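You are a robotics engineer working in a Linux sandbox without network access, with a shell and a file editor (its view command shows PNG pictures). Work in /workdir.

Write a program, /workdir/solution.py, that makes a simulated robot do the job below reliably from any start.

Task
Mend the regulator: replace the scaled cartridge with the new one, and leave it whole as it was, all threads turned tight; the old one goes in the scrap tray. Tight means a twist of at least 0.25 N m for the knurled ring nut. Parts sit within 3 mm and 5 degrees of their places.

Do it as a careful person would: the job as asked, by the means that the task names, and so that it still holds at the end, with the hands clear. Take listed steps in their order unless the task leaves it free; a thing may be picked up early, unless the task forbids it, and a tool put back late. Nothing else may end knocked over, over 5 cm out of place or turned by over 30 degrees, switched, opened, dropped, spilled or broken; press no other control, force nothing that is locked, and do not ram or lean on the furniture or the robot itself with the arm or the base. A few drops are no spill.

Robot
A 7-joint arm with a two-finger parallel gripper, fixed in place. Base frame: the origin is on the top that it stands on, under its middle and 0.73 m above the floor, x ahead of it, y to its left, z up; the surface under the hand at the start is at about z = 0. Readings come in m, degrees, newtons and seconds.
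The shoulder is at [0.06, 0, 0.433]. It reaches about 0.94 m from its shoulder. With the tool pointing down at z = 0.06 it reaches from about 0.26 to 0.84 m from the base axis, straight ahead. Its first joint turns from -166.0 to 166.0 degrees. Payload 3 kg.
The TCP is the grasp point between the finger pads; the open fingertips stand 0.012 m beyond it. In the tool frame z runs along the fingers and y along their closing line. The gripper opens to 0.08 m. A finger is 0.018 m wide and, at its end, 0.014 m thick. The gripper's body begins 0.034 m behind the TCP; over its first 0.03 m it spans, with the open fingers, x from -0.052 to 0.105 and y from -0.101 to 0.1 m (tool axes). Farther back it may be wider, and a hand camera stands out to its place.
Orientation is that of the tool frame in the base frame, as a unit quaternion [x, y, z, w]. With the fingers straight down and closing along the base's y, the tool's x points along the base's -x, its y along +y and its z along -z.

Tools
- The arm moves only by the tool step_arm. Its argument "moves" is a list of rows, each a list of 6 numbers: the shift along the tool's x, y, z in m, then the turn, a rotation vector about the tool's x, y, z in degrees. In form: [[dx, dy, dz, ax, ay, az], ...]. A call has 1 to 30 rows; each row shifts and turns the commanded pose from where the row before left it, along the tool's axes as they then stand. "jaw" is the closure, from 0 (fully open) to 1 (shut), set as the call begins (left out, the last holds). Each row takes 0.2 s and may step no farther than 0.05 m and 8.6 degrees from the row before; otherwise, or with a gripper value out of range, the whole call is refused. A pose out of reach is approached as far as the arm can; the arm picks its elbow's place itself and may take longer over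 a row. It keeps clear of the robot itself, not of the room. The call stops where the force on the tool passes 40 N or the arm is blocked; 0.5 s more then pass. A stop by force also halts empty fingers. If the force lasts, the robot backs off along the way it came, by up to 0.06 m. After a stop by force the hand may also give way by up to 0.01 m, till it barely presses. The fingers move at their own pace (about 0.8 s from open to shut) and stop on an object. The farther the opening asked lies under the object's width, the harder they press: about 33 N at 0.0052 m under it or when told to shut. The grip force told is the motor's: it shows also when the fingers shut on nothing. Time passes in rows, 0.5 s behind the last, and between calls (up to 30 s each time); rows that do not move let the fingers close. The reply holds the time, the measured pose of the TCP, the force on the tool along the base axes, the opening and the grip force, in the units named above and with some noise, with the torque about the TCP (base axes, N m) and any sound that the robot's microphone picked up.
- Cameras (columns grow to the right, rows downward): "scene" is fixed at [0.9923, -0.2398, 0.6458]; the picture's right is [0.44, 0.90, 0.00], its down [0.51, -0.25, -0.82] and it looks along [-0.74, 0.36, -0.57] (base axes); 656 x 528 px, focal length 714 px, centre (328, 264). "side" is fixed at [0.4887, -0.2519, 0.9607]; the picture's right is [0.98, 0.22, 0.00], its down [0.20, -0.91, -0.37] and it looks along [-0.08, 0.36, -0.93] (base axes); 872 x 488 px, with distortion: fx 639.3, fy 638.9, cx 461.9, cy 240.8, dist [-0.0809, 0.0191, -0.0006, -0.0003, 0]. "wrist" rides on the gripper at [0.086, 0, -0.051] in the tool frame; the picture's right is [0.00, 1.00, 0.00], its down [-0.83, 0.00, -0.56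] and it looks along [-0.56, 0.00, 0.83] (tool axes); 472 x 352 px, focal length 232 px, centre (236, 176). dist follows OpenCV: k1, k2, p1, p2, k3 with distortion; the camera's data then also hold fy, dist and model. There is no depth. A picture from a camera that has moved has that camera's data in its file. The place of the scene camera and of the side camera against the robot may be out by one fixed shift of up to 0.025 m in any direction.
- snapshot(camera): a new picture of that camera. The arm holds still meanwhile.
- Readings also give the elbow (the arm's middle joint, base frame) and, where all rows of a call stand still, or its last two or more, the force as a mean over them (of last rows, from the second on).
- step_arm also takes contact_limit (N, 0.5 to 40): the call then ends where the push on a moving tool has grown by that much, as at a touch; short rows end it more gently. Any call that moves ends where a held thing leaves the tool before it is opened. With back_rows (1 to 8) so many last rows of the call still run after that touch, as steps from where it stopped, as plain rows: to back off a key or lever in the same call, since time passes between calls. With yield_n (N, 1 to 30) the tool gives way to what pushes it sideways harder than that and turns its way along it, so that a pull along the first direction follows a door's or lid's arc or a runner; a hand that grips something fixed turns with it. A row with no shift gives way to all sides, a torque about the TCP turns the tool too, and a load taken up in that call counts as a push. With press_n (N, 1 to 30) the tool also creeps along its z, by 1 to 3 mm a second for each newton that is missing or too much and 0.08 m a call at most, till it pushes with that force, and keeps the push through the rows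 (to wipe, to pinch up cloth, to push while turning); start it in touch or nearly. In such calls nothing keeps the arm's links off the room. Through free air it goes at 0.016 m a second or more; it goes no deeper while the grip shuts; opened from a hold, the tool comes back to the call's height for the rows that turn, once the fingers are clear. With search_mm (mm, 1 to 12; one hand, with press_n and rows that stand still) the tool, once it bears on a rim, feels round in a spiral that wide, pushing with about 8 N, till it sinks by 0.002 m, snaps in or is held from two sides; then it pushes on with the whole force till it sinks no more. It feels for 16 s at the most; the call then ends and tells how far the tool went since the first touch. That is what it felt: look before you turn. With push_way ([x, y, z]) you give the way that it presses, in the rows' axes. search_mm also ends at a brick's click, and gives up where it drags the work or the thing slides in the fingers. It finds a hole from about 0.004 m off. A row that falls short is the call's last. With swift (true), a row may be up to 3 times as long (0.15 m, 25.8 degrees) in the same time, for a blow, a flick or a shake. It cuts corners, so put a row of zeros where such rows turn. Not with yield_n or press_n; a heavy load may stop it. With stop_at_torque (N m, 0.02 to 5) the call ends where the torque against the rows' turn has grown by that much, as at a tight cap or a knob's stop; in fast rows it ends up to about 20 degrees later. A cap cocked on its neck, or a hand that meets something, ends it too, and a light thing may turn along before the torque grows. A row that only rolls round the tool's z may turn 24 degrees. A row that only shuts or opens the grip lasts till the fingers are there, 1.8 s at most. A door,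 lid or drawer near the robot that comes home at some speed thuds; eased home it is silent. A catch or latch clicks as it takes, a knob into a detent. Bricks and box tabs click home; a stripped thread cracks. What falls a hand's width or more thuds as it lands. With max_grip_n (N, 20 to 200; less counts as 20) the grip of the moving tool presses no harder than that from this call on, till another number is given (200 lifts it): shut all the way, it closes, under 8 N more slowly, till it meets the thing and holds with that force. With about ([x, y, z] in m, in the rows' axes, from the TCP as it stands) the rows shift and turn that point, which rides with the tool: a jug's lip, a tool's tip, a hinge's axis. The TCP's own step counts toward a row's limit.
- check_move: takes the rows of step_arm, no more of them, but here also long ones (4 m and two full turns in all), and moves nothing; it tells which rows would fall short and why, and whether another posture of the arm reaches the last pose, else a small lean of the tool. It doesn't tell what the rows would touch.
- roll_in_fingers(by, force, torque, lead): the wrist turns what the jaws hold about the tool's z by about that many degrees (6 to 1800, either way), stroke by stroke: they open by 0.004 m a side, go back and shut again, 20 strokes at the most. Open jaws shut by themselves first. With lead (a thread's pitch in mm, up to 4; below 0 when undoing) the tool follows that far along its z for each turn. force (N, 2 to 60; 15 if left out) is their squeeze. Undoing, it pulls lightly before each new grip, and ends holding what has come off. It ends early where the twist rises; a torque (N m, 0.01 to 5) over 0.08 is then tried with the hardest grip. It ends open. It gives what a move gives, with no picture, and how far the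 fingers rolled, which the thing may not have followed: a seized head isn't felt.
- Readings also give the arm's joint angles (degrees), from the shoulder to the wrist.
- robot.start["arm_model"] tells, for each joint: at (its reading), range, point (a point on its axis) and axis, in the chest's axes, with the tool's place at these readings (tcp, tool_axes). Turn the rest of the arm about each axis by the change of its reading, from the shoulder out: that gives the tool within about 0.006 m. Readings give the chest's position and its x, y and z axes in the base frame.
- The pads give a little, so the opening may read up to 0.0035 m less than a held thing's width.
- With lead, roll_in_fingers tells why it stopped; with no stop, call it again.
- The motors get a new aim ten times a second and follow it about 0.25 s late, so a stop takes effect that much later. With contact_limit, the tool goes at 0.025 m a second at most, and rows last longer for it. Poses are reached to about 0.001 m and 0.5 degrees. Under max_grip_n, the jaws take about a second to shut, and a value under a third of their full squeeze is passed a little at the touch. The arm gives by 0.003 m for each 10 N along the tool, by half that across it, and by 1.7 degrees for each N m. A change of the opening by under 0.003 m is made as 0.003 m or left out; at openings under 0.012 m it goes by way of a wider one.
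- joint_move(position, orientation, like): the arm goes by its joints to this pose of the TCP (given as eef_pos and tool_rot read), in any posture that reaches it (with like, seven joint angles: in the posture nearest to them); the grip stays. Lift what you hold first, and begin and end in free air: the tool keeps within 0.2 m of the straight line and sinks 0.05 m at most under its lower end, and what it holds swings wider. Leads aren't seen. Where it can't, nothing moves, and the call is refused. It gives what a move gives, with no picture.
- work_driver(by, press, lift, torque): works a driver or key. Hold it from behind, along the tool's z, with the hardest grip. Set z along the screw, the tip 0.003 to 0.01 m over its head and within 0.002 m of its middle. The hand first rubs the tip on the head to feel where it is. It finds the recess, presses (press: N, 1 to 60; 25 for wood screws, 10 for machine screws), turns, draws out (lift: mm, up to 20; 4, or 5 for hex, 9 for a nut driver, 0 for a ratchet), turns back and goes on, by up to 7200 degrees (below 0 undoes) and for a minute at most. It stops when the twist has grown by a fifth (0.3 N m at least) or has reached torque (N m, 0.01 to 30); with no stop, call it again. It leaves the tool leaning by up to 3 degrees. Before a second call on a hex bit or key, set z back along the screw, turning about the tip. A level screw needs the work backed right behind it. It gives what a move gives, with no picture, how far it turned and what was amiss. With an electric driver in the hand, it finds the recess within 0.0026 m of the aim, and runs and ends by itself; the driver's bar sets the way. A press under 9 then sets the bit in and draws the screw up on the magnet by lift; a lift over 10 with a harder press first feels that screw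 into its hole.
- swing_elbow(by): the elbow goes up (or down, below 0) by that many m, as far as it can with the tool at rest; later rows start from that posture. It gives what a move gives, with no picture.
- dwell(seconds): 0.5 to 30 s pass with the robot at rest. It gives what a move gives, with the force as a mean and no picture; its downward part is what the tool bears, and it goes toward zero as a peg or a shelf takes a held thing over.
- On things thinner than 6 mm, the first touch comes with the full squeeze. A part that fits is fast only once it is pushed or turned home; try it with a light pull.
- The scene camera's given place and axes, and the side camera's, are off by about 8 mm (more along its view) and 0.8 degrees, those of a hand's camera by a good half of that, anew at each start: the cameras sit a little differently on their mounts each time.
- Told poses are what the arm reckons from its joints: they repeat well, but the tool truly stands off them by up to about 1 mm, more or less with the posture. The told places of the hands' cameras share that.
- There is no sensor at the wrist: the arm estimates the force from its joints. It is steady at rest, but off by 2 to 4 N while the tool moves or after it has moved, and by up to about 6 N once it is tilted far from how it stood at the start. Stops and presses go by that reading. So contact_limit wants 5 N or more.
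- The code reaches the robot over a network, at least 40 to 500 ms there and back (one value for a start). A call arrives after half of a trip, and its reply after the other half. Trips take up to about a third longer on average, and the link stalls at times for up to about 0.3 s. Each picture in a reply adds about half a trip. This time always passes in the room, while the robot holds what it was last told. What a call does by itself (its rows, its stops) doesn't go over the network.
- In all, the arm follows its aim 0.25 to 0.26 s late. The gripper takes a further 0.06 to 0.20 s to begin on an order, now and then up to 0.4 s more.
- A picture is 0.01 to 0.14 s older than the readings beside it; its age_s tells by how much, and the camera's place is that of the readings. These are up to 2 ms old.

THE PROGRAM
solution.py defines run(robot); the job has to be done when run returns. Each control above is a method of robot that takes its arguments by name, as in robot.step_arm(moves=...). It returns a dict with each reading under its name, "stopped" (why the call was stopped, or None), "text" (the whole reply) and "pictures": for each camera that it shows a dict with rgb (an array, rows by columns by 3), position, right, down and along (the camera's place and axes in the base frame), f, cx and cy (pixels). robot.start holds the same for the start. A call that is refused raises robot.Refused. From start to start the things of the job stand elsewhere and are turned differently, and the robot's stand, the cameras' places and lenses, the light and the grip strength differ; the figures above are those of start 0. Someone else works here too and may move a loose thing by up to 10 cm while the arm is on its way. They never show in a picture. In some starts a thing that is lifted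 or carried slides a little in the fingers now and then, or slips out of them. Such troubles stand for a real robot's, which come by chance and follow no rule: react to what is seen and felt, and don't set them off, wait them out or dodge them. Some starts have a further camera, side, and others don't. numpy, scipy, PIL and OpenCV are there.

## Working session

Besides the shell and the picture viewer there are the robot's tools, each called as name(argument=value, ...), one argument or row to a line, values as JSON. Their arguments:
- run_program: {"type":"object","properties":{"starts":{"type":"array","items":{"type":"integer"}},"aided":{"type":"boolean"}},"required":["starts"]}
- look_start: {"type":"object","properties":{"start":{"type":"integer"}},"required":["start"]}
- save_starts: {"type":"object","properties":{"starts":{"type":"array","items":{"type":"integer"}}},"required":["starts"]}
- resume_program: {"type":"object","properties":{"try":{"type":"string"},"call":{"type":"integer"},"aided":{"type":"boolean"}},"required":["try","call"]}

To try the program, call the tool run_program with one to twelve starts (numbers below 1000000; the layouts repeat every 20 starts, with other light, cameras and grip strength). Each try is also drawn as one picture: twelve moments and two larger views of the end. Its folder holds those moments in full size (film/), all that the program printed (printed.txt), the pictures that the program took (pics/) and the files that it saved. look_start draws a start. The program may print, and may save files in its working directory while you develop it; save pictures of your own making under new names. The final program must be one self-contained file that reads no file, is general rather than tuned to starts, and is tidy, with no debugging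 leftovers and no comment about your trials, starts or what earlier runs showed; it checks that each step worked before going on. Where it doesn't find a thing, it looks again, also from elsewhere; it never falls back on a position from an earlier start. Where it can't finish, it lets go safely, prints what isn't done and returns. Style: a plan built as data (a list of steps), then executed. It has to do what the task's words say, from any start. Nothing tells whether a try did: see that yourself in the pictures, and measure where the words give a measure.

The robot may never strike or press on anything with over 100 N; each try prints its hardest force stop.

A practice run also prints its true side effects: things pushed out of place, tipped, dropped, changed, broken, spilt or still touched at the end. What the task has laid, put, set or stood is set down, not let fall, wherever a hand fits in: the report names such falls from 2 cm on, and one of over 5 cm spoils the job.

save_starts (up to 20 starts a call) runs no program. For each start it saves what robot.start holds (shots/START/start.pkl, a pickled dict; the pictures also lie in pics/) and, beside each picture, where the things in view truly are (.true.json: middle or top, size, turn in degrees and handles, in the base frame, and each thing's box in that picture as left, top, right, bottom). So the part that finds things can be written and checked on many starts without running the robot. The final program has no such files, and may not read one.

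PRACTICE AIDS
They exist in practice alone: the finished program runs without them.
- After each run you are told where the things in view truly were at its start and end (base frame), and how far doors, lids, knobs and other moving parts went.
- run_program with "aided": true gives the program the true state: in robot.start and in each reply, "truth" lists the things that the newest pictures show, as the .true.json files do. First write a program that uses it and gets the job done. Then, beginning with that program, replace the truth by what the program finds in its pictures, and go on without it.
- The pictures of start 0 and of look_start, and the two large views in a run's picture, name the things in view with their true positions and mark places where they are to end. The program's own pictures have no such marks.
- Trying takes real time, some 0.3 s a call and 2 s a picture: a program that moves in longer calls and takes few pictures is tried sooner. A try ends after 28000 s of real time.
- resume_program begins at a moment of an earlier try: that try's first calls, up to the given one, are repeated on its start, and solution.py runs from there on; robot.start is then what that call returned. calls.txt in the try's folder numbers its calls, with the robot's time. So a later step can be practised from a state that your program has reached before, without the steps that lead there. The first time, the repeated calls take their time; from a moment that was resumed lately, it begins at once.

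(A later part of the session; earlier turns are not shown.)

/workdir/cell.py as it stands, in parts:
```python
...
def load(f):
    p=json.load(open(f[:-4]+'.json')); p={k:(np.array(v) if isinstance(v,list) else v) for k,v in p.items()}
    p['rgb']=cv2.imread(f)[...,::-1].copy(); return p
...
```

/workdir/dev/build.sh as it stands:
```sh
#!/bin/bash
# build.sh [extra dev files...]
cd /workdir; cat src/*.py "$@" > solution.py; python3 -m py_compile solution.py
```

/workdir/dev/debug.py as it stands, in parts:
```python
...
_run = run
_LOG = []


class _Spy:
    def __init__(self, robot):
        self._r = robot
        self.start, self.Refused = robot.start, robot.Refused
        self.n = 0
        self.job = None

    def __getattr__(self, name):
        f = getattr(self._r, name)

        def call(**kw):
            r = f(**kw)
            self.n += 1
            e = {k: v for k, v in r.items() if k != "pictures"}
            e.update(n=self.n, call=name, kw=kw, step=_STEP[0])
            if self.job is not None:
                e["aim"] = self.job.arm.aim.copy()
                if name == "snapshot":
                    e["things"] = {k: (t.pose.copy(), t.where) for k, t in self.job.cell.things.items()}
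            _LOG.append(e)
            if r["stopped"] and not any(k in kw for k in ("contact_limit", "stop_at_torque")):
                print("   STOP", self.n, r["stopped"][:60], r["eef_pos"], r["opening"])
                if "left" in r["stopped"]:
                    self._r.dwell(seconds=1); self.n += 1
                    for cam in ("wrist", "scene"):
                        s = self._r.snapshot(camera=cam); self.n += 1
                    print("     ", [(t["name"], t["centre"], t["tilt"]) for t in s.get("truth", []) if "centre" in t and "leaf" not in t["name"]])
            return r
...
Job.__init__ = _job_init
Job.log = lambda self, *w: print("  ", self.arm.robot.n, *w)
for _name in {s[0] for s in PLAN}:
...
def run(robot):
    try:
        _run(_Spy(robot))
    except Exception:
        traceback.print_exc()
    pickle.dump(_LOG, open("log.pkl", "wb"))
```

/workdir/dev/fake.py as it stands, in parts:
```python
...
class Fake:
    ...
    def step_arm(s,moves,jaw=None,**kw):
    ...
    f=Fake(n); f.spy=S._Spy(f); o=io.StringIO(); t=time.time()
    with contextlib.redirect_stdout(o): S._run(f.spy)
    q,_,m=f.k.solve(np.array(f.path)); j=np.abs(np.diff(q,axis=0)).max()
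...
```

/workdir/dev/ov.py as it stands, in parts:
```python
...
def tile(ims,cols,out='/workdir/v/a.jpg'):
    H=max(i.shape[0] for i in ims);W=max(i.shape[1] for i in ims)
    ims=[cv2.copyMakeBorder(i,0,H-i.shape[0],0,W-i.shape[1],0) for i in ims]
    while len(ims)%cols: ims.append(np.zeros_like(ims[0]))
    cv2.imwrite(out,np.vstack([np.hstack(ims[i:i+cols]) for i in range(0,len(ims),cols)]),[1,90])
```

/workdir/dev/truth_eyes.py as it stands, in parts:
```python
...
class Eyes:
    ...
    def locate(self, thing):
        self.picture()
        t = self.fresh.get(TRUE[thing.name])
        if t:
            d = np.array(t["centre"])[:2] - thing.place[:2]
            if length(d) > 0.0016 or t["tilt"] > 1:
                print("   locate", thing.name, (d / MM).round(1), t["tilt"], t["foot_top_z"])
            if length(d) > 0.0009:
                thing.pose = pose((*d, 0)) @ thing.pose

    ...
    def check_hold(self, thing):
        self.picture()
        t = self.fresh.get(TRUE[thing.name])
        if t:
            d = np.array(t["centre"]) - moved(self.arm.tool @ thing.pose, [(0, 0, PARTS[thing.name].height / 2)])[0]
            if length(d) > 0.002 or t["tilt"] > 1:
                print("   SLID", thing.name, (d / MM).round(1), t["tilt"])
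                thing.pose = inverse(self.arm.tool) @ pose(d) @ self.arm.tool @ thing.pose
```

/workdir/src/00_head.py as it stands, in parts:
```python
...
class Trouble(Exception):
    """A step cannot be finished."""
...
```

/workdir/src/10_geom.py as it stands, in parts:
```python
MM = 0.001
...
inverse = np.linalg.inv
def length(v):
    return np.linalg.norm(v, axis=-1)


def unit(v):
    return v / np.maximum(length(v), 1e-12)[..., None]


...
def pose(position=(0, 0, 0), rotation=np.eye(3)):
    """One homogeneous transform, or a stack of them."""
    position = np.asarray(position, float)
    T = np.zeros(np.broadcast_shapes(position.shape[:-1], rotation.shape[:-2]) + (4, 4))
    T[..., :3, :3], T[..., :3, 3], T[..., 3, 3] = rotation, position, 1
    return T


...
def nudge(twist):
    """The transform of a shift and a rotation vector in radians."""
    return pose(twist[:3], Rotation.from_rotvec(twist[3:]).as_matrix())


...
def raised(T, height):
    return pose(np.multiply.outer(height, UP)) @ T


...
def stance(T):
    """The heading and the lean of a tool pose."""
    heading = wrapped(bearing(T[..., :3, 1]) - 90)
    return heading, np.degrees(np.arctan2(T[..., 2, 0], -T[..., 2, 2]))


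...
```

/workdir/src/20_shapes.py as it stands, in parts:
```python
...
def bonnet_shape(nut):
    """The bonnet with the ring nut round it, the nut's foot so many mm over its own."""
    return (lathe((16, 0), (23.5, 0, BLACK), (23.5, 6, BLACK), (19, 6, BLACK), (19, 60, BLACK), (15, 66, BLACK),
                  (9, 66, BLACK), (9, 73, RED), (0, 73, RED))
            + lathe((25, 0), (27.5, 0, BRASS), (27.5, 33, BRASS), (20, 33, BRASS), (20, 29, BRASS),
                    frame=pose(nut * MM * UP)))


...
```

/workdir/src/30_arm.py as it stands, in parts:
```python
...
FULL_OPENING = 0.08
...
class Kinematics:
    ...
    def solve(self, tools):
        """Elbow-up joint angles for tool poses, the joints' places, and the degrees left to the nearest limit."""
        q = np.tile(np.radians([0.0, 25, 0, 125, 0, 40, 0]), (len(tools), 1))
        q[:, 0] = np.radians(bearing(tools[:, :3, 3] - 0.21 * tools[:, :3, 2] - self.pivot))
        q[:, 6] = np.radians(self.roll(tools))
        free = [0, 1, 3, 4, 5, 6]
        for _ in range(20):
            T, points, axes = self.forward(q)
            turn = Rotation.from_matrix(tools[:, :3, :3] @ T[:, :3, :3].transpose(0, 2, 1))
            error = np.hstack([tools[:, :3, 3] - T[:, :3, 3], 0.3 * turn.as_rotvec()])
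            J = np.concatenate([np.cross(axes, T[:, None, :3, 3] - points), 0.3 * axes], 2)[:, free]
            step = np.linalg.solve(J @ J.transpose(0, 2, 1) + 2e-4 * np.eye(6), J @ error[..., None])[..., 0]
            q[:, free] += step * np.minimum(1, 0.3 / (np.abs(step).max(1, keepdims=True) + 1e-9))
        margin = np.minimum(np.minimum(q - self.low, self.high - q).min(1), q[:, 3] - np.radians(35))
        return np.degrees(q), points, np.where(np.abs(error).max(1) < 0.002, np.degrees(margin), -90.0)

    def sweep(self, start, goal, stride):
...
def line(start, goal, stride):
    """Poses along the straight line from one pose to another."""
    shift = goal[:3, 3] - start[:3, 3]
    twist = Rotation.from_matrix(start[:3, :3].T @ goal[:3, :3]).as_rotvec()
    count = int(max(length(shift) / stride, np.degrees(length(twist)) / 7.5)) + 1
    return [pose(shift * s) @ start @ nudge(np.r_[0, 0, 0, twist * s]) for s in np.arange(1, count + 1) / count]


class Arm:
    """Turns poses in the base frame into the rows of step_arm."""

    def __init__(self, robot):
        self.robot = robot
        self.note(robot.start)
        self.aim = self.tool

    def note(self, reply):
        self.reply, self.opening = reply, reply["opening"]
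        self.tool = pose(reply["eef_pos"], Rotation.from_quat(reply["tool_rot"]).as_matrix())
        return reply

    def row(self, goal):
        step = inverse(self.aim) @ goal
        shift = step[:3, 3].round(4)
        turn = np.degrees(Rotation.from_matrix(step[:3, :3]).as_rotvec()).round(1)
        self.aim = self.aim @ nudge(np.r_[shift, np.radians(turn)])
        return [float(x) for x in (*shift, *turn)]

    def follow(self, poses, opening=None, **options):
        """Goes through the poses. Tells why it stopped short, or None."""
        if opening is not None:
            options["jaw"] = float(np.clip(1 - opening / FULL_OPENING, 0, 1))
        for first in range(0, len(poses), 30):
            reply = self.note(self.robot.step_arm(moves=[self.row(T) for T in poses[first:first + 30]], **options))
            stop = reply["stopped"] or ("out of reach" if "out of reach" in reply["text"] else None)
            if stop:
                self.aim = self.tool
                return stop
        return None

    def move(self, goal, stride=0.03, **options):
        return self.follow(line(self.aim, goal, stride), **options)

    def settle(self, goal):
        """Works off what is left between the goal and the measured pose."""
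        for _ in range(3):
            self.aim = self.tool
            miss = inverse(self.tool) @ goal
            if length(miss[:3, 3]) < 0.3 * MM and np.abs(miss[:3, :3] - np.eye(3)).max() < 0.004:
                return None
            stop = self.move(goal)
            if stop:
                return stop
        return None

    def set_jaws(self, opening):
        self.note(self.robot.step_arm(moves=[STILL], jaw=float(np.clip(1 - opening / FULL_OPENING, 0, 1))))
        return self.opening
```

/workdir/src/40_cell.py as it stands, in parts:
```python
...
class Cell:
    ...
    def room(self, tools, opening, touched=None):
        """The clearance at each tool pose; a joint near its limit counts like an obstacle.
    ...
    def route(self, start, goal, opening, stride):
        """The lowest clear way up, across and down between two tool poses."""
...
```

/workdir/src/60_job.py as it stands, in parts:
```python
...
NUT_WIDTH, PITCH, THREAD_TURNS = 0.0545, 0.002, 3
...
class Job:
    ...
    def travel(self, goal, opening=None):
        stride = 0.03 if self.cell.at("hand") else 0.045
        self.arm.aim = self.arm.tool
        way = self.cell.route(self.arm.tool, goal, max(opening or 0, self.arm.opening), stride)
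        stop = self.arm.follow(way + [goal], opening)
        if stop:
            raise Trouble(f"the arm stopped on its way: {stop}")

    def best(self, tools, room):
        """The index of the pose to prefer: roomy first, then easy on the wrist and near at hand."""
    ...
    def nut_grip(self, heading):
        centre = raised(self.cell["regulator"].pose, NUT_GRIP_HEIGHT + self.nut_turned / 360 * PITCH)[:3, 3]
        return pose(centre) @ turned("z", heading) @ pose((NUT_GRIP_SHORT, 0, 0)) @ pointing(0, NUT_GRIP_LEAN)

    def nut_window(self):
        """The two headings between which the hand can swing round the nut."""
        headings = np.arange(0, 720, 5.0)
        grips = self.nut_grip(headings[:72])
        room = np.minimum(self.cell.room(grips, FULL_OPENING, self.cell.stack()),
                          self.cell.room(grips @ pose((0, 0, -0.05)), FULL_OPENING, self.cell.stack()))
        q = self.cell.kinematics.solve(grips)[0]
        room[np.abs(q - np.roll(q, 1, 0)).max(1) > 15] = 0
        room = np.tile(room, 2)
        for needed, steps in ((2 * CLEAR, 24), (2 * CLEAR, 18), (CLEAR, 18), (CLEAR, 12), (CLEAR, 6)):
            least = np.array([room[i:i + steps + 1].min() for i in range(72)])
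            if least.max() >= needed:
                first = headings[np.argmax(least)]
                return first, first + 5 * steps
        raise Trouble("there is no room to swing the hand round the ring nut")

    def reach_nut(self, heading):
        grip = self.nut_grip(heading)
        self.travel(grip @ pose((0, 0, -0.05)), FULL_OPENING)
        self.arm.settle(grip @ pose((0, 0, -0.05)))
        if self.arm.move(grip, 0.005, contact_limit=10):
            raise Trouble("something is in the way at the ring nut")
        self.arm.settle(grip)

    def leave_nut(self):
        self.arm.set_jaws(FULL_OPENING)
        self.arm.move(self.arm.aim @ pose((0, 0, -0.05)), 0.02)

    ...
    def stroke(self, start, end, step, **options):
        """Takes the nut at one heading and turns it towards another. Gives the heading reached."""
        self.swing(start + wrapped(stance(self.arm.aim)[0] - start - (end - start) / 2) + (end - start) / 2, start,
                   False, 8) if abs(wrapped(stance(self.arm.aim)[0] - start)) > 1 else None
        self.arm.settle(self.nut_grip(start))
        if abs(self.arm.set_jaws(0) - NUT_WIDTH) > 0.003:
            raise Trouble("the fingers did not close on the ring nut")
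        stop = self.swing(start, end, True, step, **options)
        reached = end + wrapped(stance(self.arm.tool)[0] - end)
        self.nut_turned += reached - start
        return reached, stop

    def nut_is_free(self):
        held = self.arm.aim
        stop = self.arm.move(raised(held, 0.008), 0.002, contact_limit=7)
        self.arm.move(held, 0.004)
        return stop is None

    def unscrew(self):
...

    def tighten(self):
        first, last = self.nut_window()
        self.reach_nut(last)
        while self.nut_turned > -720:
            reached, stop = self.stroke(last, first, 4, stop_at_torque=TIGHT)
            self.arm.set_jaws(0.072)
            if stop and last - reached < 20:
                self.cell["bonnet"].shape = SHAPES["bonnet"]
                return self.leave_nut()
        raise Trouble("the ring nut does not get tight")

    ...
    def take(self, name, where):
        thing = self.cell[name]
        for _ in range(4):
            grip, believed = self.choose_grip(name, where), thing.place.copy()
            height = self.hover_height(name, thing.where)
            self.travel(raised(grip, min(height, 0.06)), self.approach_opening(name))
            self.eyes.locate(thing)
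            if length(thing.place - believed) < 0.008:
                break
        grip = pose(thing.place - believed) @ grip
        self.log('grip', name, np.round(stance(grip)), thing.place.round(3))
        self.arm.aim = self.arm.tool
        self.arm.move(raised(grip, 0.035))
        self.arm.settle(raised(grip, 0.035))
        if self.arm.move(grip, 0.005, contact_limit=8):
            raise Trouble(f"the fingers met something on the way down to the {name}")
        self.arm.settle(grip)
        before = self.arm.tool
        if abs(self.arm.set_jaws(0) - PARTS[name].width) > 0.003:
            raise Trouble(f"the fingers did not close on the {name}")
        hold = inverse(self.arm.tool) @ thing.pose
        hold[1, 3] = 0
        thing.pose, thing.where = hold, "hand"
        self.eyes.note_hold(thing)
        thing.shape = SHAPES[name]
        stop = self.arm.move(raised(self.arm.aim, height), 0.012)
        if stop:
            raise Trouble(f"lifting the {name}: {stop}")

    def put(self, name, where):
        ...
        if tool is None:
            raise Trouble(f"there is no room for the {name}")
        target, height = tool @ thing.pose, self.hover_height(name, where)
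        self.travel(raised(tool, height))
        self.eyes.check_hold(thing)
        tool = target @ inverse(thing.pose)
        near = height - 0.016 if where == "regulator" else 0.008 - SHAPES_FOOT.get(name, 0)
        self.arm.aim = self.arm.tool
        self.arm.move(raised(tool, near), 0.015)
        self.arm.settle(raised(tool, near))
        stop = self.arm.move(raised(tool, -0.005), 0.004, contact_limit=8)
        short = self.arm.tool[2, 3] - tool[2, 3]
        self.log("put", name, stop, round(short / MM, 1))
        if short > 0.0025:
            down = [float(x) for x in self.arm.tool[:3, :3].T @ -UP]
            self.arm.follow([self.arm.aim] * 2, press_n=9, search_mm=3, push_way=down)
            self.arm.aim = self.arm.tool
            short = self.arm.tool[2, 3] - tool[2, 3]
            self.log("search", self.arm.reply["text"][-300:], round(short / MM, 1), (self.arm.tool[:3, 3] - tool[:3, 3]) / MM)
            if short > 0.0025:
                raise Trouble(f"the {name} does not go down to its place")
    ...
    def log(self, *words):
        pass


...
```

```bash
cd /workdir && python3 - <<'EOF'
s=open('src/30_arm.py').read()
s=s.replace('''        margin = np.minimum(np.minimum(q - self.low, self.high - q).min(1), q[:, 3] - np.radians(35))
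        return np.degrees(q), points, np.where(np.abs(error).max(1) < 0.002, np.degrees(margin), -90.0)
''','''        limits, q = np.degrees(np.minimum(q - self.low, self.high - q).min(1)), np.degrees(q)
        # A straight elbow is singular; so is a straight wrist, unless it bends in the arm's plane.
        margin = np.min([limits, q[:, 3] - 35, 20 + np.maximum(q[:, 5], 0) - np.abs(q[:, 4]) / 2], 0)
        return q, points, np.where(np.abs(error).max(1) < 0.002, margin, -90.0)
''')
open('src/30_arm.py','w').write(s)
s=open('src/60_job.py').read()
s=s.replace('''            least = np.array([room[i:i + steps + 1].min() for i in range(72)])
            if least.max() >= needed:
                first = headings[np.argmax(least)]
''','''            least = np.array([room[i:i + steps + 1].min() for i in range(72)])
            twist = np.array([np.tile(np.abs(q[:, 4]), 2)[i:i + steps + 1].max() for i in range(72)])
            if least.max() >= needed:
                first = headings[np.argmin(np.where(least >= needed, twist, np.inf))]
''')
open('src/60_job.py','w').write(s)
EOF
cat > dev/fakeall.sh <<'EOF'
cd /workdir; python3 dev/fake.py {0..9} > /tmp/a 2>&1 & python3 dev/fake.py {10..19} > /tmp/b 2>&1; wait; cat /tmp/a /tmp/b | sed 's/\.0//g; s/\. / /g; s/  */ /g; s/-0\./0/g' | tr -d "'" | grep -v 'leans .0, 0, 0, 0, 0, [08]\.*, 0, 0, 0, 0, 0, 0'
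EOF
dev/build.sh dev/truth_eyes.py dev/debug.py; bash dev/fakeall.sh
```

```text
0 t 466 cpu 6 margin 4 jump 22 j5 40 j6 -14 []
 leans [0, 0, 0, 0, 0, 22., 0, 0, 0, 0, 0, 0]
1 t 472 cpu 4 margin 12 jump 21 j5 48 j6 -6 []
2 t 474 cpu 5 margin 10 jump 19 j5 54 j6 -14 []
3 t 469 cpu 4 margin 16 jump 21 j5 54 j6 -4 []
4 t 468 cpu 5 margin 6 jump 22 j5 41 j6 -11 []
 leans [0, 0, 0, 0, 0, 22., 0, 0, 0, 0, 0, 0]
5 t 458 cpu 5 margin 8 jump 11 j5 64 j6 10 []
 leans [15., 15., 15., 15., 15., 15., 15., 15., 15., 15., 15., 15.]
6 t 488 cpu 4 margin 11 jump 15 j5 52 j6 -11 []
7 t 464 cpu 4 margin 8 jump 16 j5 40 j6 -14 []
8 t 464 cpu 5 margin 5 jump 16 j5 39 j6 -9 []
 leans [0, 0, 0, 0, 0, 30., 0, 0, 0, 0, 0, 0]
9 t 466 cpu 4 margin 16 jump 18 j5 43 j6 -5 []
10 t 472 cpu 4 margin 10 jump 15 j5 40 j6 -12 []
11 t 469 cpu 4 margin 9 jump 15 j5 40 j6 -16 []
12 t 470 cpu 5 margin 8 jump 14 j5 39 j6 -1 []
 leans [0, 0, 0, 0, 0, 30., 0, 0, 0, 0, 0, 0]
13 t 473 cpu 5 margin 5 jump 16 j5 40 j6 -15 []
14 t 467 cpu 4 margin 12 jump 20 j5 53 j6 -7 []
15 t 452 cpu 5 margin 6 jump 11 j5 40 j6 4 []
 leans [8., 8., 8., 8., 8., 22., 8., 8., 8., 8., 8., 8.]
16 t 460 cpu 5 margin 8 jump 11 j5 64 j6 13 []
 leans [15., 15., 15., 15., 15., 15., 15., 15., 15., 15., 15., 15.]
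17 t 459 cpu 6 margin 6 jump 11 j5 64 j6 7 []
 leans [15., 15., 15., 15., 15., 15., 15., 15., 15., 15., 15., 15.]
18 t 483 cpu 4 margin 11 jump 20 j5 119 j6 -9 []
19 t 466 cpu 5 margin 13 jump 20 j5 53 j6 -11 []
```

run_program(
  starts=[0,5,8],
  aided=true,
)

```text
start 0: the program ran to its end; ended at 2 s after 2 calls; force stops 0; side effects: none; picture: runs/019_start0/film.png
truly, at the start (base frame, m): new cartridge middle [0.608, 0.185, 0.039], turned -19.0 degrees; regulator bonnet middle [0.5, 0.055, 0.124], turned 0.0 degrees; knurled ring nut middle [0.5, 0.055, 0.08], turned 0.0 degrees; scrap top [0.237, 0.132, 0.004], turned 16.0 degrees; regulator leaflet middle [0.255, 0.358, 0.133], turned 2.0 degrees
truly, at the end (base frame, m): new cartridge middle [0.608, 0.185, 0.039], turned -19.0 degrees; regulator bonnet middle [0.5, 0.055, 0.124], turned 0.0 degrees; knurled ring nut middle [0.5, 0.055, 0.08], turned 0.0 degrees; scrap top [0.237, 0.132, 0.004], turned 16.0 degrees; scrap tray middle [0.237, 0.132, 0.015], turned 16.0 degrees; regulator leaflet middle [0.255, 0.358, 0.133], turned 2.0 degrees
survey call 2 t 2 cpu 0 [23, -17, -13, 144, 5, 66, 32]
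Traceback (most recent call last):
  File "solution.py", line 919, in run
    _run(_Spy(robot))
    ~~~~^^^^^^^^^^^^^
  File "solution.py", line 793, in run
    getattr(job, action)(*arguments)
    ~~~~~~~~~~~~~~~~~~~~^^^^^^^^^^^^
  File "solution.py", line 910, in g
    return f(self, *a)
  File "solution.py", line 540, in survey
    pictures.append(self.eyes.picture())
                    ~~~~~~~~~~~~~~~~~^^
  File "solution.py", line 812, in picture
    r = self.arm.note(self.robot.snapshot(camera="wrist"))
  File "solution.py", line 298, in note
    self.reply, self.opening = reply, reply["opening"]
                                      ~~~~~^^^^^^^^^^^
KeyError: 'opening'

start 5: the program ran to its end; ended at 3 s after 2 calls; force stops 0; side effects: none; picture: runs/019_start5/film.png
truly, at the start (base frame, m): new cartridge middle [0.346, 0.082, 0.039], turned 27.0 degrees; regulator bonnet middle [0.205, 0.25, 0.124], turned -90.0 degrees; knurled ring nut middle [0.205, 0.25, 0.08], turned -90.0 degrees; scrap top [0.265, 0.519, 0.004], turned -65.0 degrees; regulator leaflet middle [0.509, 0.41, 0.133], turned -91.0 degrees; scrap tray middle [0.265, 0.519, 0.015], turned -65.0 degrees
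truly, at the end (base frame, m): new cartridge middle [0.346, 0.082, 0.039], turned 27.0 degrees; regulator bonnet middle [0.205, 0.25, 0.124], turned -90.0 degrees; knurled ring nut middle [0.205, 0.25, 0.08], turned -90.0 degrees; scrap top [0.265, 0.519, 0.004], turned -65.0 degrees
survey call 2 t 2 cpu 0 [62, -57, 3, 160, 13, 88, 41]
Traceback (most recent call last):
  File "solution.py", line 919, in run
    _run(_Spy(robot))
    ~~~~^^^^^^^^^^^^^
  File "solution.py", line 793, in run
    getattr(job, action)(*arguments)
    ~~~~~~~~~~~~~~~~~~~~^^^^^^^^^^^^
  File "solution.py", line 910, in g
    return f(self, *a)
  File "solution.py", line 540, in survey
    pictures.append(self.eyes.picture())
                    ~~~~~~~~~~~~~~~~~^^
  File "solution.py", line 812, in picture
    r = self.arm.note(self.robot.snapshot(camera="wrist"))
  File "solution.py", line 298, in note
    self.reply, self.opening = reply, reply["opening"]
                                      ~~~~~^^^^^^^^^^^
KeyError: 'opening'

start 8: the program ran to its end; ended at 2 s after 2 calls; force stops 0; side effects: none; picture: runs/019_start8/film.png
truly, at the start (base frame, m): new cartridge middle [0.504, -0.335, 0.039], turned -171.0 degrees; regulator bonnet middle [0.357, -0.209, 0.124], turned -45.0 degrees; knurled ring nut middle [0.357, -0.209, 0.08], turned -45.0 degrees; scrap top [0.257, 0.01, 0.004], turned -37.0 degrees; scrap tray middle [0.257, 0.01, 0.015], turned -37.0 degrees
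truly, at the end (base frame, m): new cartridge middle [0.504, -0.335, 0.039], turned -171.0 degrees; regulator bonnet middle [0.357, -0.209, 0.124], turned -45.0 degrees; knurled ring nut middle [0.357, -0.209, 0.08], turned -45.0 degrees; scrap top [0.257, 0.01, 0.004], turned -37.0 degrees; scrap tray middle [0.257, 0.01, 0.015], turned -37.0 degrees
survey call 2 t 1 cpu 0 [-42, -32, 4, 157, -7, 67, -35]
Traceback (most recent call last):
  File "solution.py", line 919, in run
    _run(_Spy(robot))
    ~~~~^^^^^^^^^^^^^
  File "solution.py", line 793, in run
    getattr(job, action)(*arguments)
    ~~~~~~~~~~~~~~~~~~~~^^^^^^^^^^^^
  File "solution.py", line 910, in g
    return f(self, *a)
  File "solution.py", line 540, in survey
    pictures.append(self.eyes.picture())
                    ~~~~~~~~~~~~~~~~~^^
  File "solution.py", line 812, in picture
    r = self.arm.note(self.robot.snapshot(camera="wrist"))
  File "solution.py", line 298, in note
    self.reply, self.opening = reply, reply["opening"]
                                      ~~~~~^^^^^^^^^^^
KeyError: 'opening'
```

```bash
cd /workdir && sed -i 's/r = self.arm.note(self.robot.snapshot(camera="wrist"))/r = self.robot.snapshot(camera="wrist")/' dev/truth_eyes.py && sed -i 's/if r\["stopped"\] and/if r.get("stopped") and/; s/traceback.print_exc()/print(traceback.format_exc()[-500:])/' dev/debug.py && dev/build.sh dev/truth_eyes.py dev/debug.py
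```

```text
(no output)
```

run_program(
  starts=[0],
  aided=true,
)

```text
start 0: the program ran to its end; ended at 174 s after 108 calls; force stops 1, the hardest at 40 N; side effects: pv bonnet is still touched; picture: runs/020_start0/film.png
truly, at the start (base frame, m): new cartridge middle [0.608, 0.185, 0.039], turned -19.0 degrees; regulator bonnet middle [0.5, 0.055, 0.124], turned 0.0 degrees; knurled ring nut middle [0.5, 0.055, 0.08], turned 0.0 degrees; scrap top [0.237, 0.132, 0.004], turned 16.0 degrees; regulator leaflet middle [0.255, 0.358, 0.133], turned 2.0 degrees
truly, at the end (base frame, m): new cartridge middle [0.608, 0.185, 0.039], turned -19.0 degrees; regulator bonnet middle [0.5, 0.055, 0.13], turned 0.0 degrees; knurled ring nut middle [0.5, 0.055, 0.086], turned 111.0 degrees; scrap top [0.237, 0.132, 0.004], turned 16.0 degrees; scrap tray middle [0.237, 0.132, 0.015], turned 16.0 degrees; regulator leaflet middle [0.255, 0.358, 0.133], turned 2.0 degrees
survey call 15 t 24 cpu 0 [29, 16, -20, 139, 4, 41, -15]
unscrew call 95 t 161 cpu 0 [40, 48, -16, 106, -23, 78, -25]
   97 grip bonnet [60. -0.] [0.5   0.055 0.087]
   STOP 108 stopped in row 4: the force on the tool passed its limit at  [0.4996, 0.0548, 0.1502] 0.0367
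move bonnet bench call 108 t 174 cpu 0 [15, 18, -6, 147, 6, 16, -57]
Stopped: lifting the bonnet: stopped in row 4: the force on the tool passed its limit at 40 N (the readings are from after the stop); the commanded pose is now the measured one.
Not done: move bonnet bench; move spring button bench; move spring bench; move spring seat bench; move slip ring bench; move old cartridge tray; move new cartridge regulator; move slip ring regulator; move spring seat regulator; move spring regulator; move spring button regulator; move bonnet regulator; tighten; withdraw
```

```bash
cd /workdir && cat > dev/log.py <<'EOF'
import sys,pickle,glob,numpy as np
sys.path.insert(0,'/workdir')
for f in sorted(glob.glob('/workdir/src/[01]*.py')): exec(open(f).read())
L=pickle.load(open(glob.glob(f'/workdir/runs/{sys.argv[1]}')[0]+'/log.pkl','rb'))
a,b=int(sys.argv[2]),int(sys.argv[3])
for e in L:
    if not a<=e['n']<=b: continue
    if 'eef_pos' not in e:
        print(e['n'],'snap',[(t['name'].split()[-1],t['centre'],t['yaw'],t['tilt']) for t in e.get('truth',[]) if 'centre' in t and any(k in t['name'] for k in sys.argv[4:])]); continue
    T=pose(e['eef_pos'],Rotation.from_quat(e['tool_rot']).as_matrix()); kw={k:(len(v) if k=='moves' else v) for k,v in e['kw'].items()}
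    print(e['n'],*[f'{k[:4]}={v if not isinstance(v,float) else round(v,2)}' for k,v in kw.items() if k!='push_way'],e['eef_pos'],np.round(stance(T),1),'err',((T-e['aim'])[:3,3]*1e3).round(1),'F',e['force'],'M',e['moment'][2],e['opening'],(e['stopped'] or '')[:50],*[l[:80] for l in e['text'].split('\n') if 'sound' in l or 'heard' in l])
EOF
python3 dev/log.py '020*' 16 30;  python3 dev/log.py '020*' 80 108 nut bonnet
```

```text
16 move=18 jaw=0.0 [0.5273, 0.0151, 0.1131] [-55.   59.7] err [-0.1 -0.7 -0.9] F [-0.5, 0.2, 0.1] M -0.23 0.08 
17 move=1 [0.528, 0.0158, 0.1145] [-55.   60.4] err [ 0.6 -0.   0.5] F [-0.6, 0.0, -0.5] M -0.29 0.08 
18 move=1 [0.527, 0.0163, 0.1134] [-55.   59.9] err [-0.4  0.5 -0.5] F [0.2, 0.4, -0.9] M -0.12 0.08 
19 move=1 [0.5267, 0.0153, 0.1147] [-54.9  59.6] err [-0.7 -0.6  0.7] F [0.4, 0.7, -1.2] M -0.13 0.08 
20 move=10 cont=10 [0.5025, 0.051, 0.0892] [-55.   59.7] err [-0.1 -0.3  0.2] F [0.6, -0.8, 0.4] M 0.0 0.08 
21 move=1 [0.5026, 0.0511, 0.0891] [-55.   60.4] err [ 0.1 -0.2  0.1] F [0.5, -0.6, -0.7] M -0.02 0.08 
22 move=1 [0.5025, 0.0511, 0.0892] [-55.   59.9] err [-0.1 -0.2  0.2] F [-0.4, -0.4, -0.2] M -0.06 0.08 
23 move=1 [0.5025, 0.0511, 0.0892] [-55.   59.7] err [-0.1 -0.2  0.2] F [-0.3, -0.6, -0.5] M -0.06 0.08 
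24 move=1 [0.5028, 0.0517, 0.0885] [-54.9  60.3] err [ 0.2  0.4 -0.5] F [-1.5, -0.3, 0.0] M -0.16 0.08 
25 move=1 [0.5026, 0.0508, 0.089] [-55.   59.9] err [ 0.  -0.5  0. ] F [-0.6, 1.0, -0.8] M -0.11 0.08 
26 move=1 [0.503, 0.0518, 0.0889] [-55.   59.9] err [ 0.4  0.5 -0.1] F [-0.4, 0.2, -1.0] M -0.14 0.08 
27 move=1 jaw=1.0 [0.5025, 0.0516, 0.0889] [-54.9  59.8] err [-0.1  0.3 -0.1] F [-0.7, 1.2, -1.3] M -0.13 0.055 
28 move=16 [0.5019, 0.0592, 0.0896] [64.9 60.1] err [ 0.   0.2 -0.1] F [-0.4, -2.8, -2.0] M 0.03 0.055 
29 move=1 jaw=0.1 [0.5014, 0.0604, 0.0895] [64.9 60.1] err [-0.5  1.4 -0.2] F [0.5, -1.3, -1.4] M 0.05 0.072 
30 move=15 [0.5032, 0.0516, 0.0894] [-55.1  60. ] err [ 0.6  0.3 -0.3] F [-1.2, 0.3, 0.0] M -0.22 0.072 
80 move=1 [0.5029, 0.0508, 0.0946] [-54.8  59.8] err [ 0.4 -0.5  0.2] F [-0.4, -1.1, -0.7] M -0.34 0.0715 
81 move=1 [0.5021, 0.0515, 0.0946] [-54.9  59.9] err [-0.4  0.2  0.3] F [-0.1, -0.9, -0.5] M -0.26 0.0715 
82 move=1 [0.5023, 0.0515, 0.0946] [-54.8  60.4] err [-0.3  0.1  0.2] F [-0.2, -0.7, -0.4] M -0.25 0.0715 
83 move=1 jaw=1.0 [0.5028, 0.0511, 0.0945] [-54.9  60.4] err [ 0.2 -0.3  0.1] F [-0.8, -0.3, -0.3] M -0.28 0.0535 
84 move=16 [0.5022, 0.0598, 0.0952] [65.  60.3] err [0.3 0.7 0.3] F [1.7, -0.4, -2.5] M 0.15 0.0535 
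85 move=1 jaw=0.1 [0.5022, 0.0597, 0.0952] [65.1 60.3] err [0.3 0.6 0.3] F [0.3, -0.7, -2.4] M 0.14 0.0715 
86 move=15 [0.5031, 0.0514, 0.0947] [-55.5  60.1] err [ 0.5  0.1 -0.3] F [0.1, 1.3, -1.0] M -0.14 0.0715 
87 move=1 [0.5022, 0.0515, 0.0959] [-54.6  60.2] err [-0.4  0.2  0.9] F [0.2, 0.8, -1.3] M -0.2 0.0715 
88 move=1 [0.5026, 0.0508, 0.0945] [-55.1  60. ] err [-0.  -0.5 -0.5] F [-1.1, 1.0, 0.1] M -0.22 0.0715 
89 move=1 [0.5029, 0.0515, 0.0949] [-54.8  59.8] err [ 0.3  0.2 -0.2] F [-0.6, 0.5, -0.1] M -0.21 0.0715 
90 move=1 jaw=1.0 [0.5024, 0.0514, 0.0948] [-54.7  59.8] err [-0.2  0.1 -0.3] F [-0.9, 0.6, 0.0] M -0.18 0.0535 
91 move=16 [0.502, 0.0593, 0.0956] [65.3 59.7] err [ 0.1  0.2 -0. ] F [-1.3, -0.6, -2.3] M 0.24 0.0535 
92 move=5 cont=7 [0.5019, 0.0592, 0.1032] [65.1 59.6] err [-0.   0.1 -0.4] F [-0.8, 0.1, -4.2] M 0.22 0.0535 
93 move=2 [0.5019, 0.0591, 0.0951] [65.1 59.7] err [-0.  -0.  -0.5] F [-0.5, 1.0, -3.5] M 0.44 0.0535 
94 move=1 jaw=0.0 [0.5018, 0.0591, 0.096] [65.1 59.7] err [-0.1 -0.   0.4] F [-0.8, 0.4, -1.9] M 0.38 0.0795 
95 move=3 [0.5202, 0.0985, 0.1205] [65.1 59.5] err [-0.   0.1 -0.2] F [-0.6, -1.3, -1.9] M 0.16 0.0795 
96 move=9 jaw=0.19 [0.4996, 0.0553, 0.1996] [60.   0.3] err [-0.4  0.3  0.6] F [1.6, 1.3, -1.1] M -0.08 0.0645 
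97 snap [('bonnet', [0.5, 0.055, 0.124], 0.0, 0), ('nut', [0.5, 0.055, 0.086], 110.0, 0)]
98 move=1 [0.4999, 0.055, 0.1735] [60.  -0.1] err [-0.1 -0.  -0.5] F [0.8, 0.7, -0.3] M 0.07 0.0645 
99 move=1 [0.5001, 0.055, 0.1746] [60.  -0.2] err [ 0.1 -0.   0.6] F [1.0, 0.3, -1.4] M 0.05 0.0645 
100 move=1 [0.4999, 0.0551, 0.1734] [60.   0.4] err [-0.1  0.1 -0.6] F [0.5, 0.3, -0.5] M 0.08 0.0645 
101 move=1 [0.5003, 0.055, 0.1748] [60.  -0.1] err [ 0.3 -0.1  0.8] F [0.4, 1.1, -1.1] M 0.0 0.0645 
102 move=8 cont=8 [0.5007, 0.0547, 0.1397] [60.  -0.1] err [ 0.8 -0.3  0.7] F [0.9, 0.2, -1.4] M 0.09 0.0645 
103 move=1 [0.4997, 0.0552, 0.1387] [60.  -0.1] err [-0.3  0.2 -0.3] F [0.7, 0.7, -0.4] M 0.03 0.0645 
104 move=1 [0.4995, 0.0551, 0.1386] [60.  -0.1] err [-0.5  0.1 -0.4] F [1.1, 1.1, -0.4] M 0.01 0.0645 
105 move=1 [0.5011, 0.0546, 0.1398] [60.  -0.1] err [ 1.1 -0.4  0.8] F [0.8, 0.7, -1.1] M -0.03 0.0645 
106 move=1 jaw=1.0 [0.5009, 0.0553, 0.14] [60.1  0.3] err [0.9 0.3 1. ] F [0.3, -0.2, -1.2] M -0.03 0.037 
107 snap [('bonnet', [0.501, 0.055, 0.124], 0.0, 0), ('nut', [0.5, 0.055, 0.086], 110.0, 0)]
108 move=9 [0.4996, 0.0548, 0.1502] [60.   0.5] err [ -0.4  -0.3 -89.8] F [1.1, 0.9, -2.8] M 0.07 0.0367 stopped in row 4: the force on the tool passed its
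```

```bash
cd /workdir
python3 - <<'EOF'
s=open('src/30_arm.py').read()
i=s.index('    def follow(self, poses'); j=s.index('    def set_jaws')
s=s[:i]+'''    def follow(self, poses, opening=None, **options):
        """Goes through the poses. Tells why it stopped short, or None."""
        if opening is not None:
            options["jaw"] = closure(opening)
        for first in range(0, len(poses), 30):
            start = self.aim
            reply = self.note(self.robot.step_arm(moves=[self.row(T) for T in poses[first:first + 30]], **options))
            stop = reply["stopped"] or ("out of reach" if "out of reach" in reply["text"] else None)
            if stop and "contact_limit" in options and "row's line" in reply["text"]:
                way = unit(self.aim[:3, 3] - start[:3, 3])
                self.aim = pose(way * (way @ (self.tool[:3, 3] - self.aim[:3, 3]))) @ self.aim
            elif stop:
                self.aim = self.tool
            if stop:
                return stop
        return None

    def move(self, goal, stride=0.03, **options):
        return self.follow(line(self.aim, goal, stride), **options)

    def trim(self):
        """In free air: lets the reckoned aim drift toward the measured pose, which scatters round it."""
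        miss = inverse(self.aim) @ self.tool
        twist = np.r_[miss[:3, 3], Rotation.from_matrix(miss[:3, :3]).as_rotvec()]
        far = length(twist[:3]) > 2 * MM or length(twist[3:]) > np.radians(1.2)
        self.aim = self.aim @ nudge(twist * (1 if far else 0.3))

'''+s[j:]
s=s.replace("jaw=float(np.clip(1 - opening / FULL_OPENING, 0, 1))))","jaw=closure(opening)))")
s=s.replace('''class Arm:''','''def closure(opening):
    return float(np.clip(1 - opening / FULL_OPENING, 0, 1))


class Arm:''')
open('src/30_arm.py','w').write(s)

s=open('src/60_job.py').read()
s=s.replace('''        self.arm.aim = self.arm.tool
        way = self.cell.route(self.arm.tool, goal,''','''        way = self.cell.route(self.arm.aim, goal,''')
s=s.replace('''            raise Trouble(f"the arm stopped on its way: {stop}")
''','''            raise Trouble(f"the arm stopped on its way: {stop}")
        self.arm.trim()
''')
s=s.replace("        self.arm.settle(grip @ pose((0, 0, -0.05)))\n","")
s=s.replace("        self.arm.settle(grip)\n","")
s=s.replace("        self.arm.settle(self.nut_grip(start))\n","")
i=s.index('    def nut_is_free'); j=s.index('    def tighten')
s=s[:i]+'''    def unscrew(self, turns=THREAD_TURNS):
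        first, last = self.nut_window()
        self.nut_turned = 360.0 * (THREAD_TURNS - turns)
        self.reach_nut(first)
        while self.nut_turned < 360 * THREAD_TURNS + 45:
            _, stop = self.stroke(first, last, 7.5)
            if stop:
                raise Trouble(f"the ring nut would not turn: {stop}")
            self.arm.set_jaws(0.072)
        self.nut_turned = 360.0 * THREAD_TURNS
        self.cell["bonnet"].shape = bonnet_shape(-17)
        self.leave_nut()

'''+s[j:]
s=s.replace('''        self.arm.aim = self.arm.tool
        self.arm.move(raised(grip, 0.035))
        self.arm.settle(raised(grip, 0.035))
''','''        self.arm.move(raised(grip, 0.035))
        self.arm.trim()
''')
s=s.replace("        before = self.arm.tool\n","")
s=s.replace("stop = self.arm.move(raised(self.arm.aim, height), 0.012)","stop = self.arm.move(raised(self.arm.aim, height), 0.005, contact_limit=12)")
s=s.replace('''        self.arm.aim = self.arm.tool
        self.arm.move(raised(tool, near), 0.015)
        self.arm.settle(raised(tool, near))
''','''        self.arm.move(raised(tool, near), 0.015)
        self.arm.trim()
''')
s=s.replace('''        self.arm.aim = self.arm.tool
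        self.arm.move(raised(self.arm.tool, 0.05), 0.015)
''','''        self.arm.move(raised(self.arm.aim, 0.05), 0.015)
        self.arm.trim()
''')
open('src/60_job.py','w').write(s)
s=open('dev/debug.py').read()
s=s.replace('''if r.get("stopped") and not any(k in kw for k in ("contact_limit", "stop_at_torque")):''','''if r.get("stopped") and ("left" in r["stopped"] or not any(k in kw for k in ("contact_limit", "stop_at_torque"))):''')
s=s.replace('''Job.log = lambda self, *w: print("  ", self.arm.robot.n, *w)''','''Job.log = lambda self, *w: print("  ", self.arm.robot.n, *[x[:60] if isinstance(x, str) else x for x in w])''')
open('dev/debug.py','w').write(s)
EOF
sed -i 's/self.log("put", name, stop, round(short \/ MM, 1))/self.log("put", name, bool(stop), round(short \/ MM, 1), ((self.arm.tool - tool)[:2, 3] \/ MM).round(1))/' src/60_job.py
dev/build.sh dev/truth_eyes.py dev/debug.py; python3 dev/fake.py 0
```

```text
0 t 479 cpu 6 margin 4.0 jump 22.0 j5 40.0 j6 -14.0 []
    leans ['-0.', '-0.', '-0.', '-0.', '-0.', '22.', '-0.', '-0.', '-0.', '-0.', '-0.', '-0.']
```

run_program(
  starts=[0],
  aided=true,
)

```text
start 0: the program ran to its end; ended at 507 s after 283 calls; force stops 0; side effects: none; picture: runs/021_start0/film.png
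truly, at the start (base frame, m): new cartridge middle [0.608, 0.185, 0.039], turned -19.0 degrees; regulator bonnet middle [0.5, 0.055, 0.124], turned 0.0 degrees; knurled ring nut middle [0.5, 0.055, 0.08], turned 0.0 degrees; scrap top [0.237, 0.132, 0.004], turned 16.0 degrees; regulator leaflet middle [0.255, 0.358, 0.133], turned 2.0 degrees
truly, at the end (base frame, m): new cartridge middle [0.5, 0.054, 0.074], turned -30.0 degrees; regulator bonnet middle [0.5, 0.055, 0.124], turned 0.0 degrees; knurled ring nut middle [0.5, 0.055, 0.08], turned 97.0 degrees; scaled cartridge middle [0.237, 0.132, 0.043], turned 30.0 degrees; scrap top [0.237, 0.132, 0.004], turned 16.0 degrees; scrap tray middle [0.237, 0.132, 0.015], turned 16.0 degrees
survey call 15 t 24 cpu 0 [30, 16, -21, 138, 4, 41, -16]
unscrew call 58 t 130 cpu 0 [42, 48, -18, 105, -22, 78, -26]
   60 grip bonnet [60. -0.] [0.5   0.055 0.087]
   70 put bonnet True 0.1 [0.  0.4]
move bonnet bench call 73 t 152 cpu 0 [2, 28, -6, 144, 20, 9, -69]
   75 grip spring button [60. -0.] [0.5   0.055 0.128]
   85 put spring button True -0.2 [0.4 0.4]
move spring button bench call 88 t 172 cpu 0 [36, 36, -7, 138, 34, 8, 57]
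   90 grip spring [-75.  -0.] [0.5   0.055 0.094]
   100 put spring True 0.1 [0.1 0.1]
move spring bench call 103 t 192 cpu 0 [11, 41, -15, 122, 29, 20, 17]
   105 grip spring seat [-30.  -0.] [0.5   0.055 0.082]
   115 put spring seat True -0.2 [ 0.5 -0.6]
move spring seat bench call 118 t 209 cpu 0 [-12, 30, 10, 155, 44, -7, -2]
   120 grip slip ring [-30.  -0.] [0.499 0.055 0.078]
   130 put slip ring True 0.1 [ 0.7 -0.6]
move slip ring bench call 133 t 228 cpu 1 [31, 31, 5, 153, 31, -5, 34]
   135 grip old cartridge [ 0. 22.] [0.5   0.055 0.035]
   145 put old cartridge True 0.0 [0.1 0.2]
move old cartridge tray call 148 t 248 cpu 2 [46, 10, -7, 170, 11, 22, -2]
   150 grip new cartridge [15. -0.] [0.608 0.185 0.   ]
   SLID new cartridge [  1.   -0.9 -21.7] 1
   160 put new cartridge True -0.1 [ 0.5 -0.4]
move new cartridge regulator call 163 t 268 cpu 0 [29, 16, -18, 147, 15, 18, -8]
   165 grip slip ring [-30.  -0.] [0.381 0.174 0.   ]
   175 put slip ring True -0.6 [ 0.7 -0.3]
move slip ring regulator call 178 t 287 cpu 0 [38, 23, -25, 145, 34, 17, 27]
   180 grip spring seat [-45.  -0.] [ 0.4   -0.066  0.   ]
   190 put spring seat True -0.3 [ 0.4 -0.4]
move spring seat regulator call 193 t 308 cpu 1 [36, 20, -23, 146, 29, 17, 16]
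   195 grip spring [-45.  -0.] [ 0.6   -0.065  0.   ]
   205 put spring True -0.2 [-0.1  0.3]
move spring regulator call 208 t 327 cpu 0 [37, 16, -26, 147, 22, 19, 21]
   210 grip spring button [-60.  -0.] [ 0.48   0.174 -0.   ]
   220 put spring button True -0.1 [-0.3  0.4]
move spring button regulator call 223 t 347 cpu 0 [51, 15, -40, 147, 24, 24, 65]
   225 grip bonnet [-45.  -0.] [ 0.5   -0.065  0.   ]
   235 put bonnet True 0.0 [0.4 0.5]
move bonnet regulator call 238 t 369 cpu 0 [40, 13, -30, 148, 18, 22, 24]
tighten call 281 t 503 cpu 0 [34, 52, -14, 96, -16, 86, -22]
withdraw call 283 t 507 cpu 0 [23, -10, -27, 155, -9, 34, -57]
Done: the new cartridge is fitted, the ring nut is tight and the old cartridge is in the scrap tray.
```

```bash
cd /workdir && python3 - <<'EOF'
s=open('dev/debug.py').read()
s=s.replace('''_LOG = []
''','''_LOG = []
_TXT = []
import builtins


def print(*w):
    t = " ".join(map(str, w))
    _TXT.append(t)
    if t.startswith("Not done"):
        t = t[:50]
    if t.startswith("Done"):
        t = "Done"
    if " call " not in t and " grip " not in t and " put " not in t and not t.startswith("   ."):
        builtins.print(t[:420])
''')
s=s.replace('''    pickle.dump(_LOG''','''    open("log.txt", "w").write("\\n".join(_TXT))
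    pickle.dump(_LOG''')
open('dev/debug.py','w').write(s)
s=open('dev/truth_eyes.py').read()
s=s.replace('print("   SLID", thing.name,','print("   SLID", self.robot.n, thing.name,').replace('print("   locate", thing.name,','print("   locate", self.robot.n, thing.name,')
open('dev/truth_eyes.py','w').write(s)
s=open('dev/fake.py').read()
s=s.replace("with contextlib.redirect_stdout(o): S._run(f.spy)","S._TXT.clear()\n    with contextlib.redirect_stdout(o): S._run(f.spy)\n    o=io.StringIO('\\n'.join(S._TXT))")
open('dev/fake.py','w').write(s)
EOF
dev/build.sh dev/truth_eyes.py dev/debug.py
```

```text
(no output)
```

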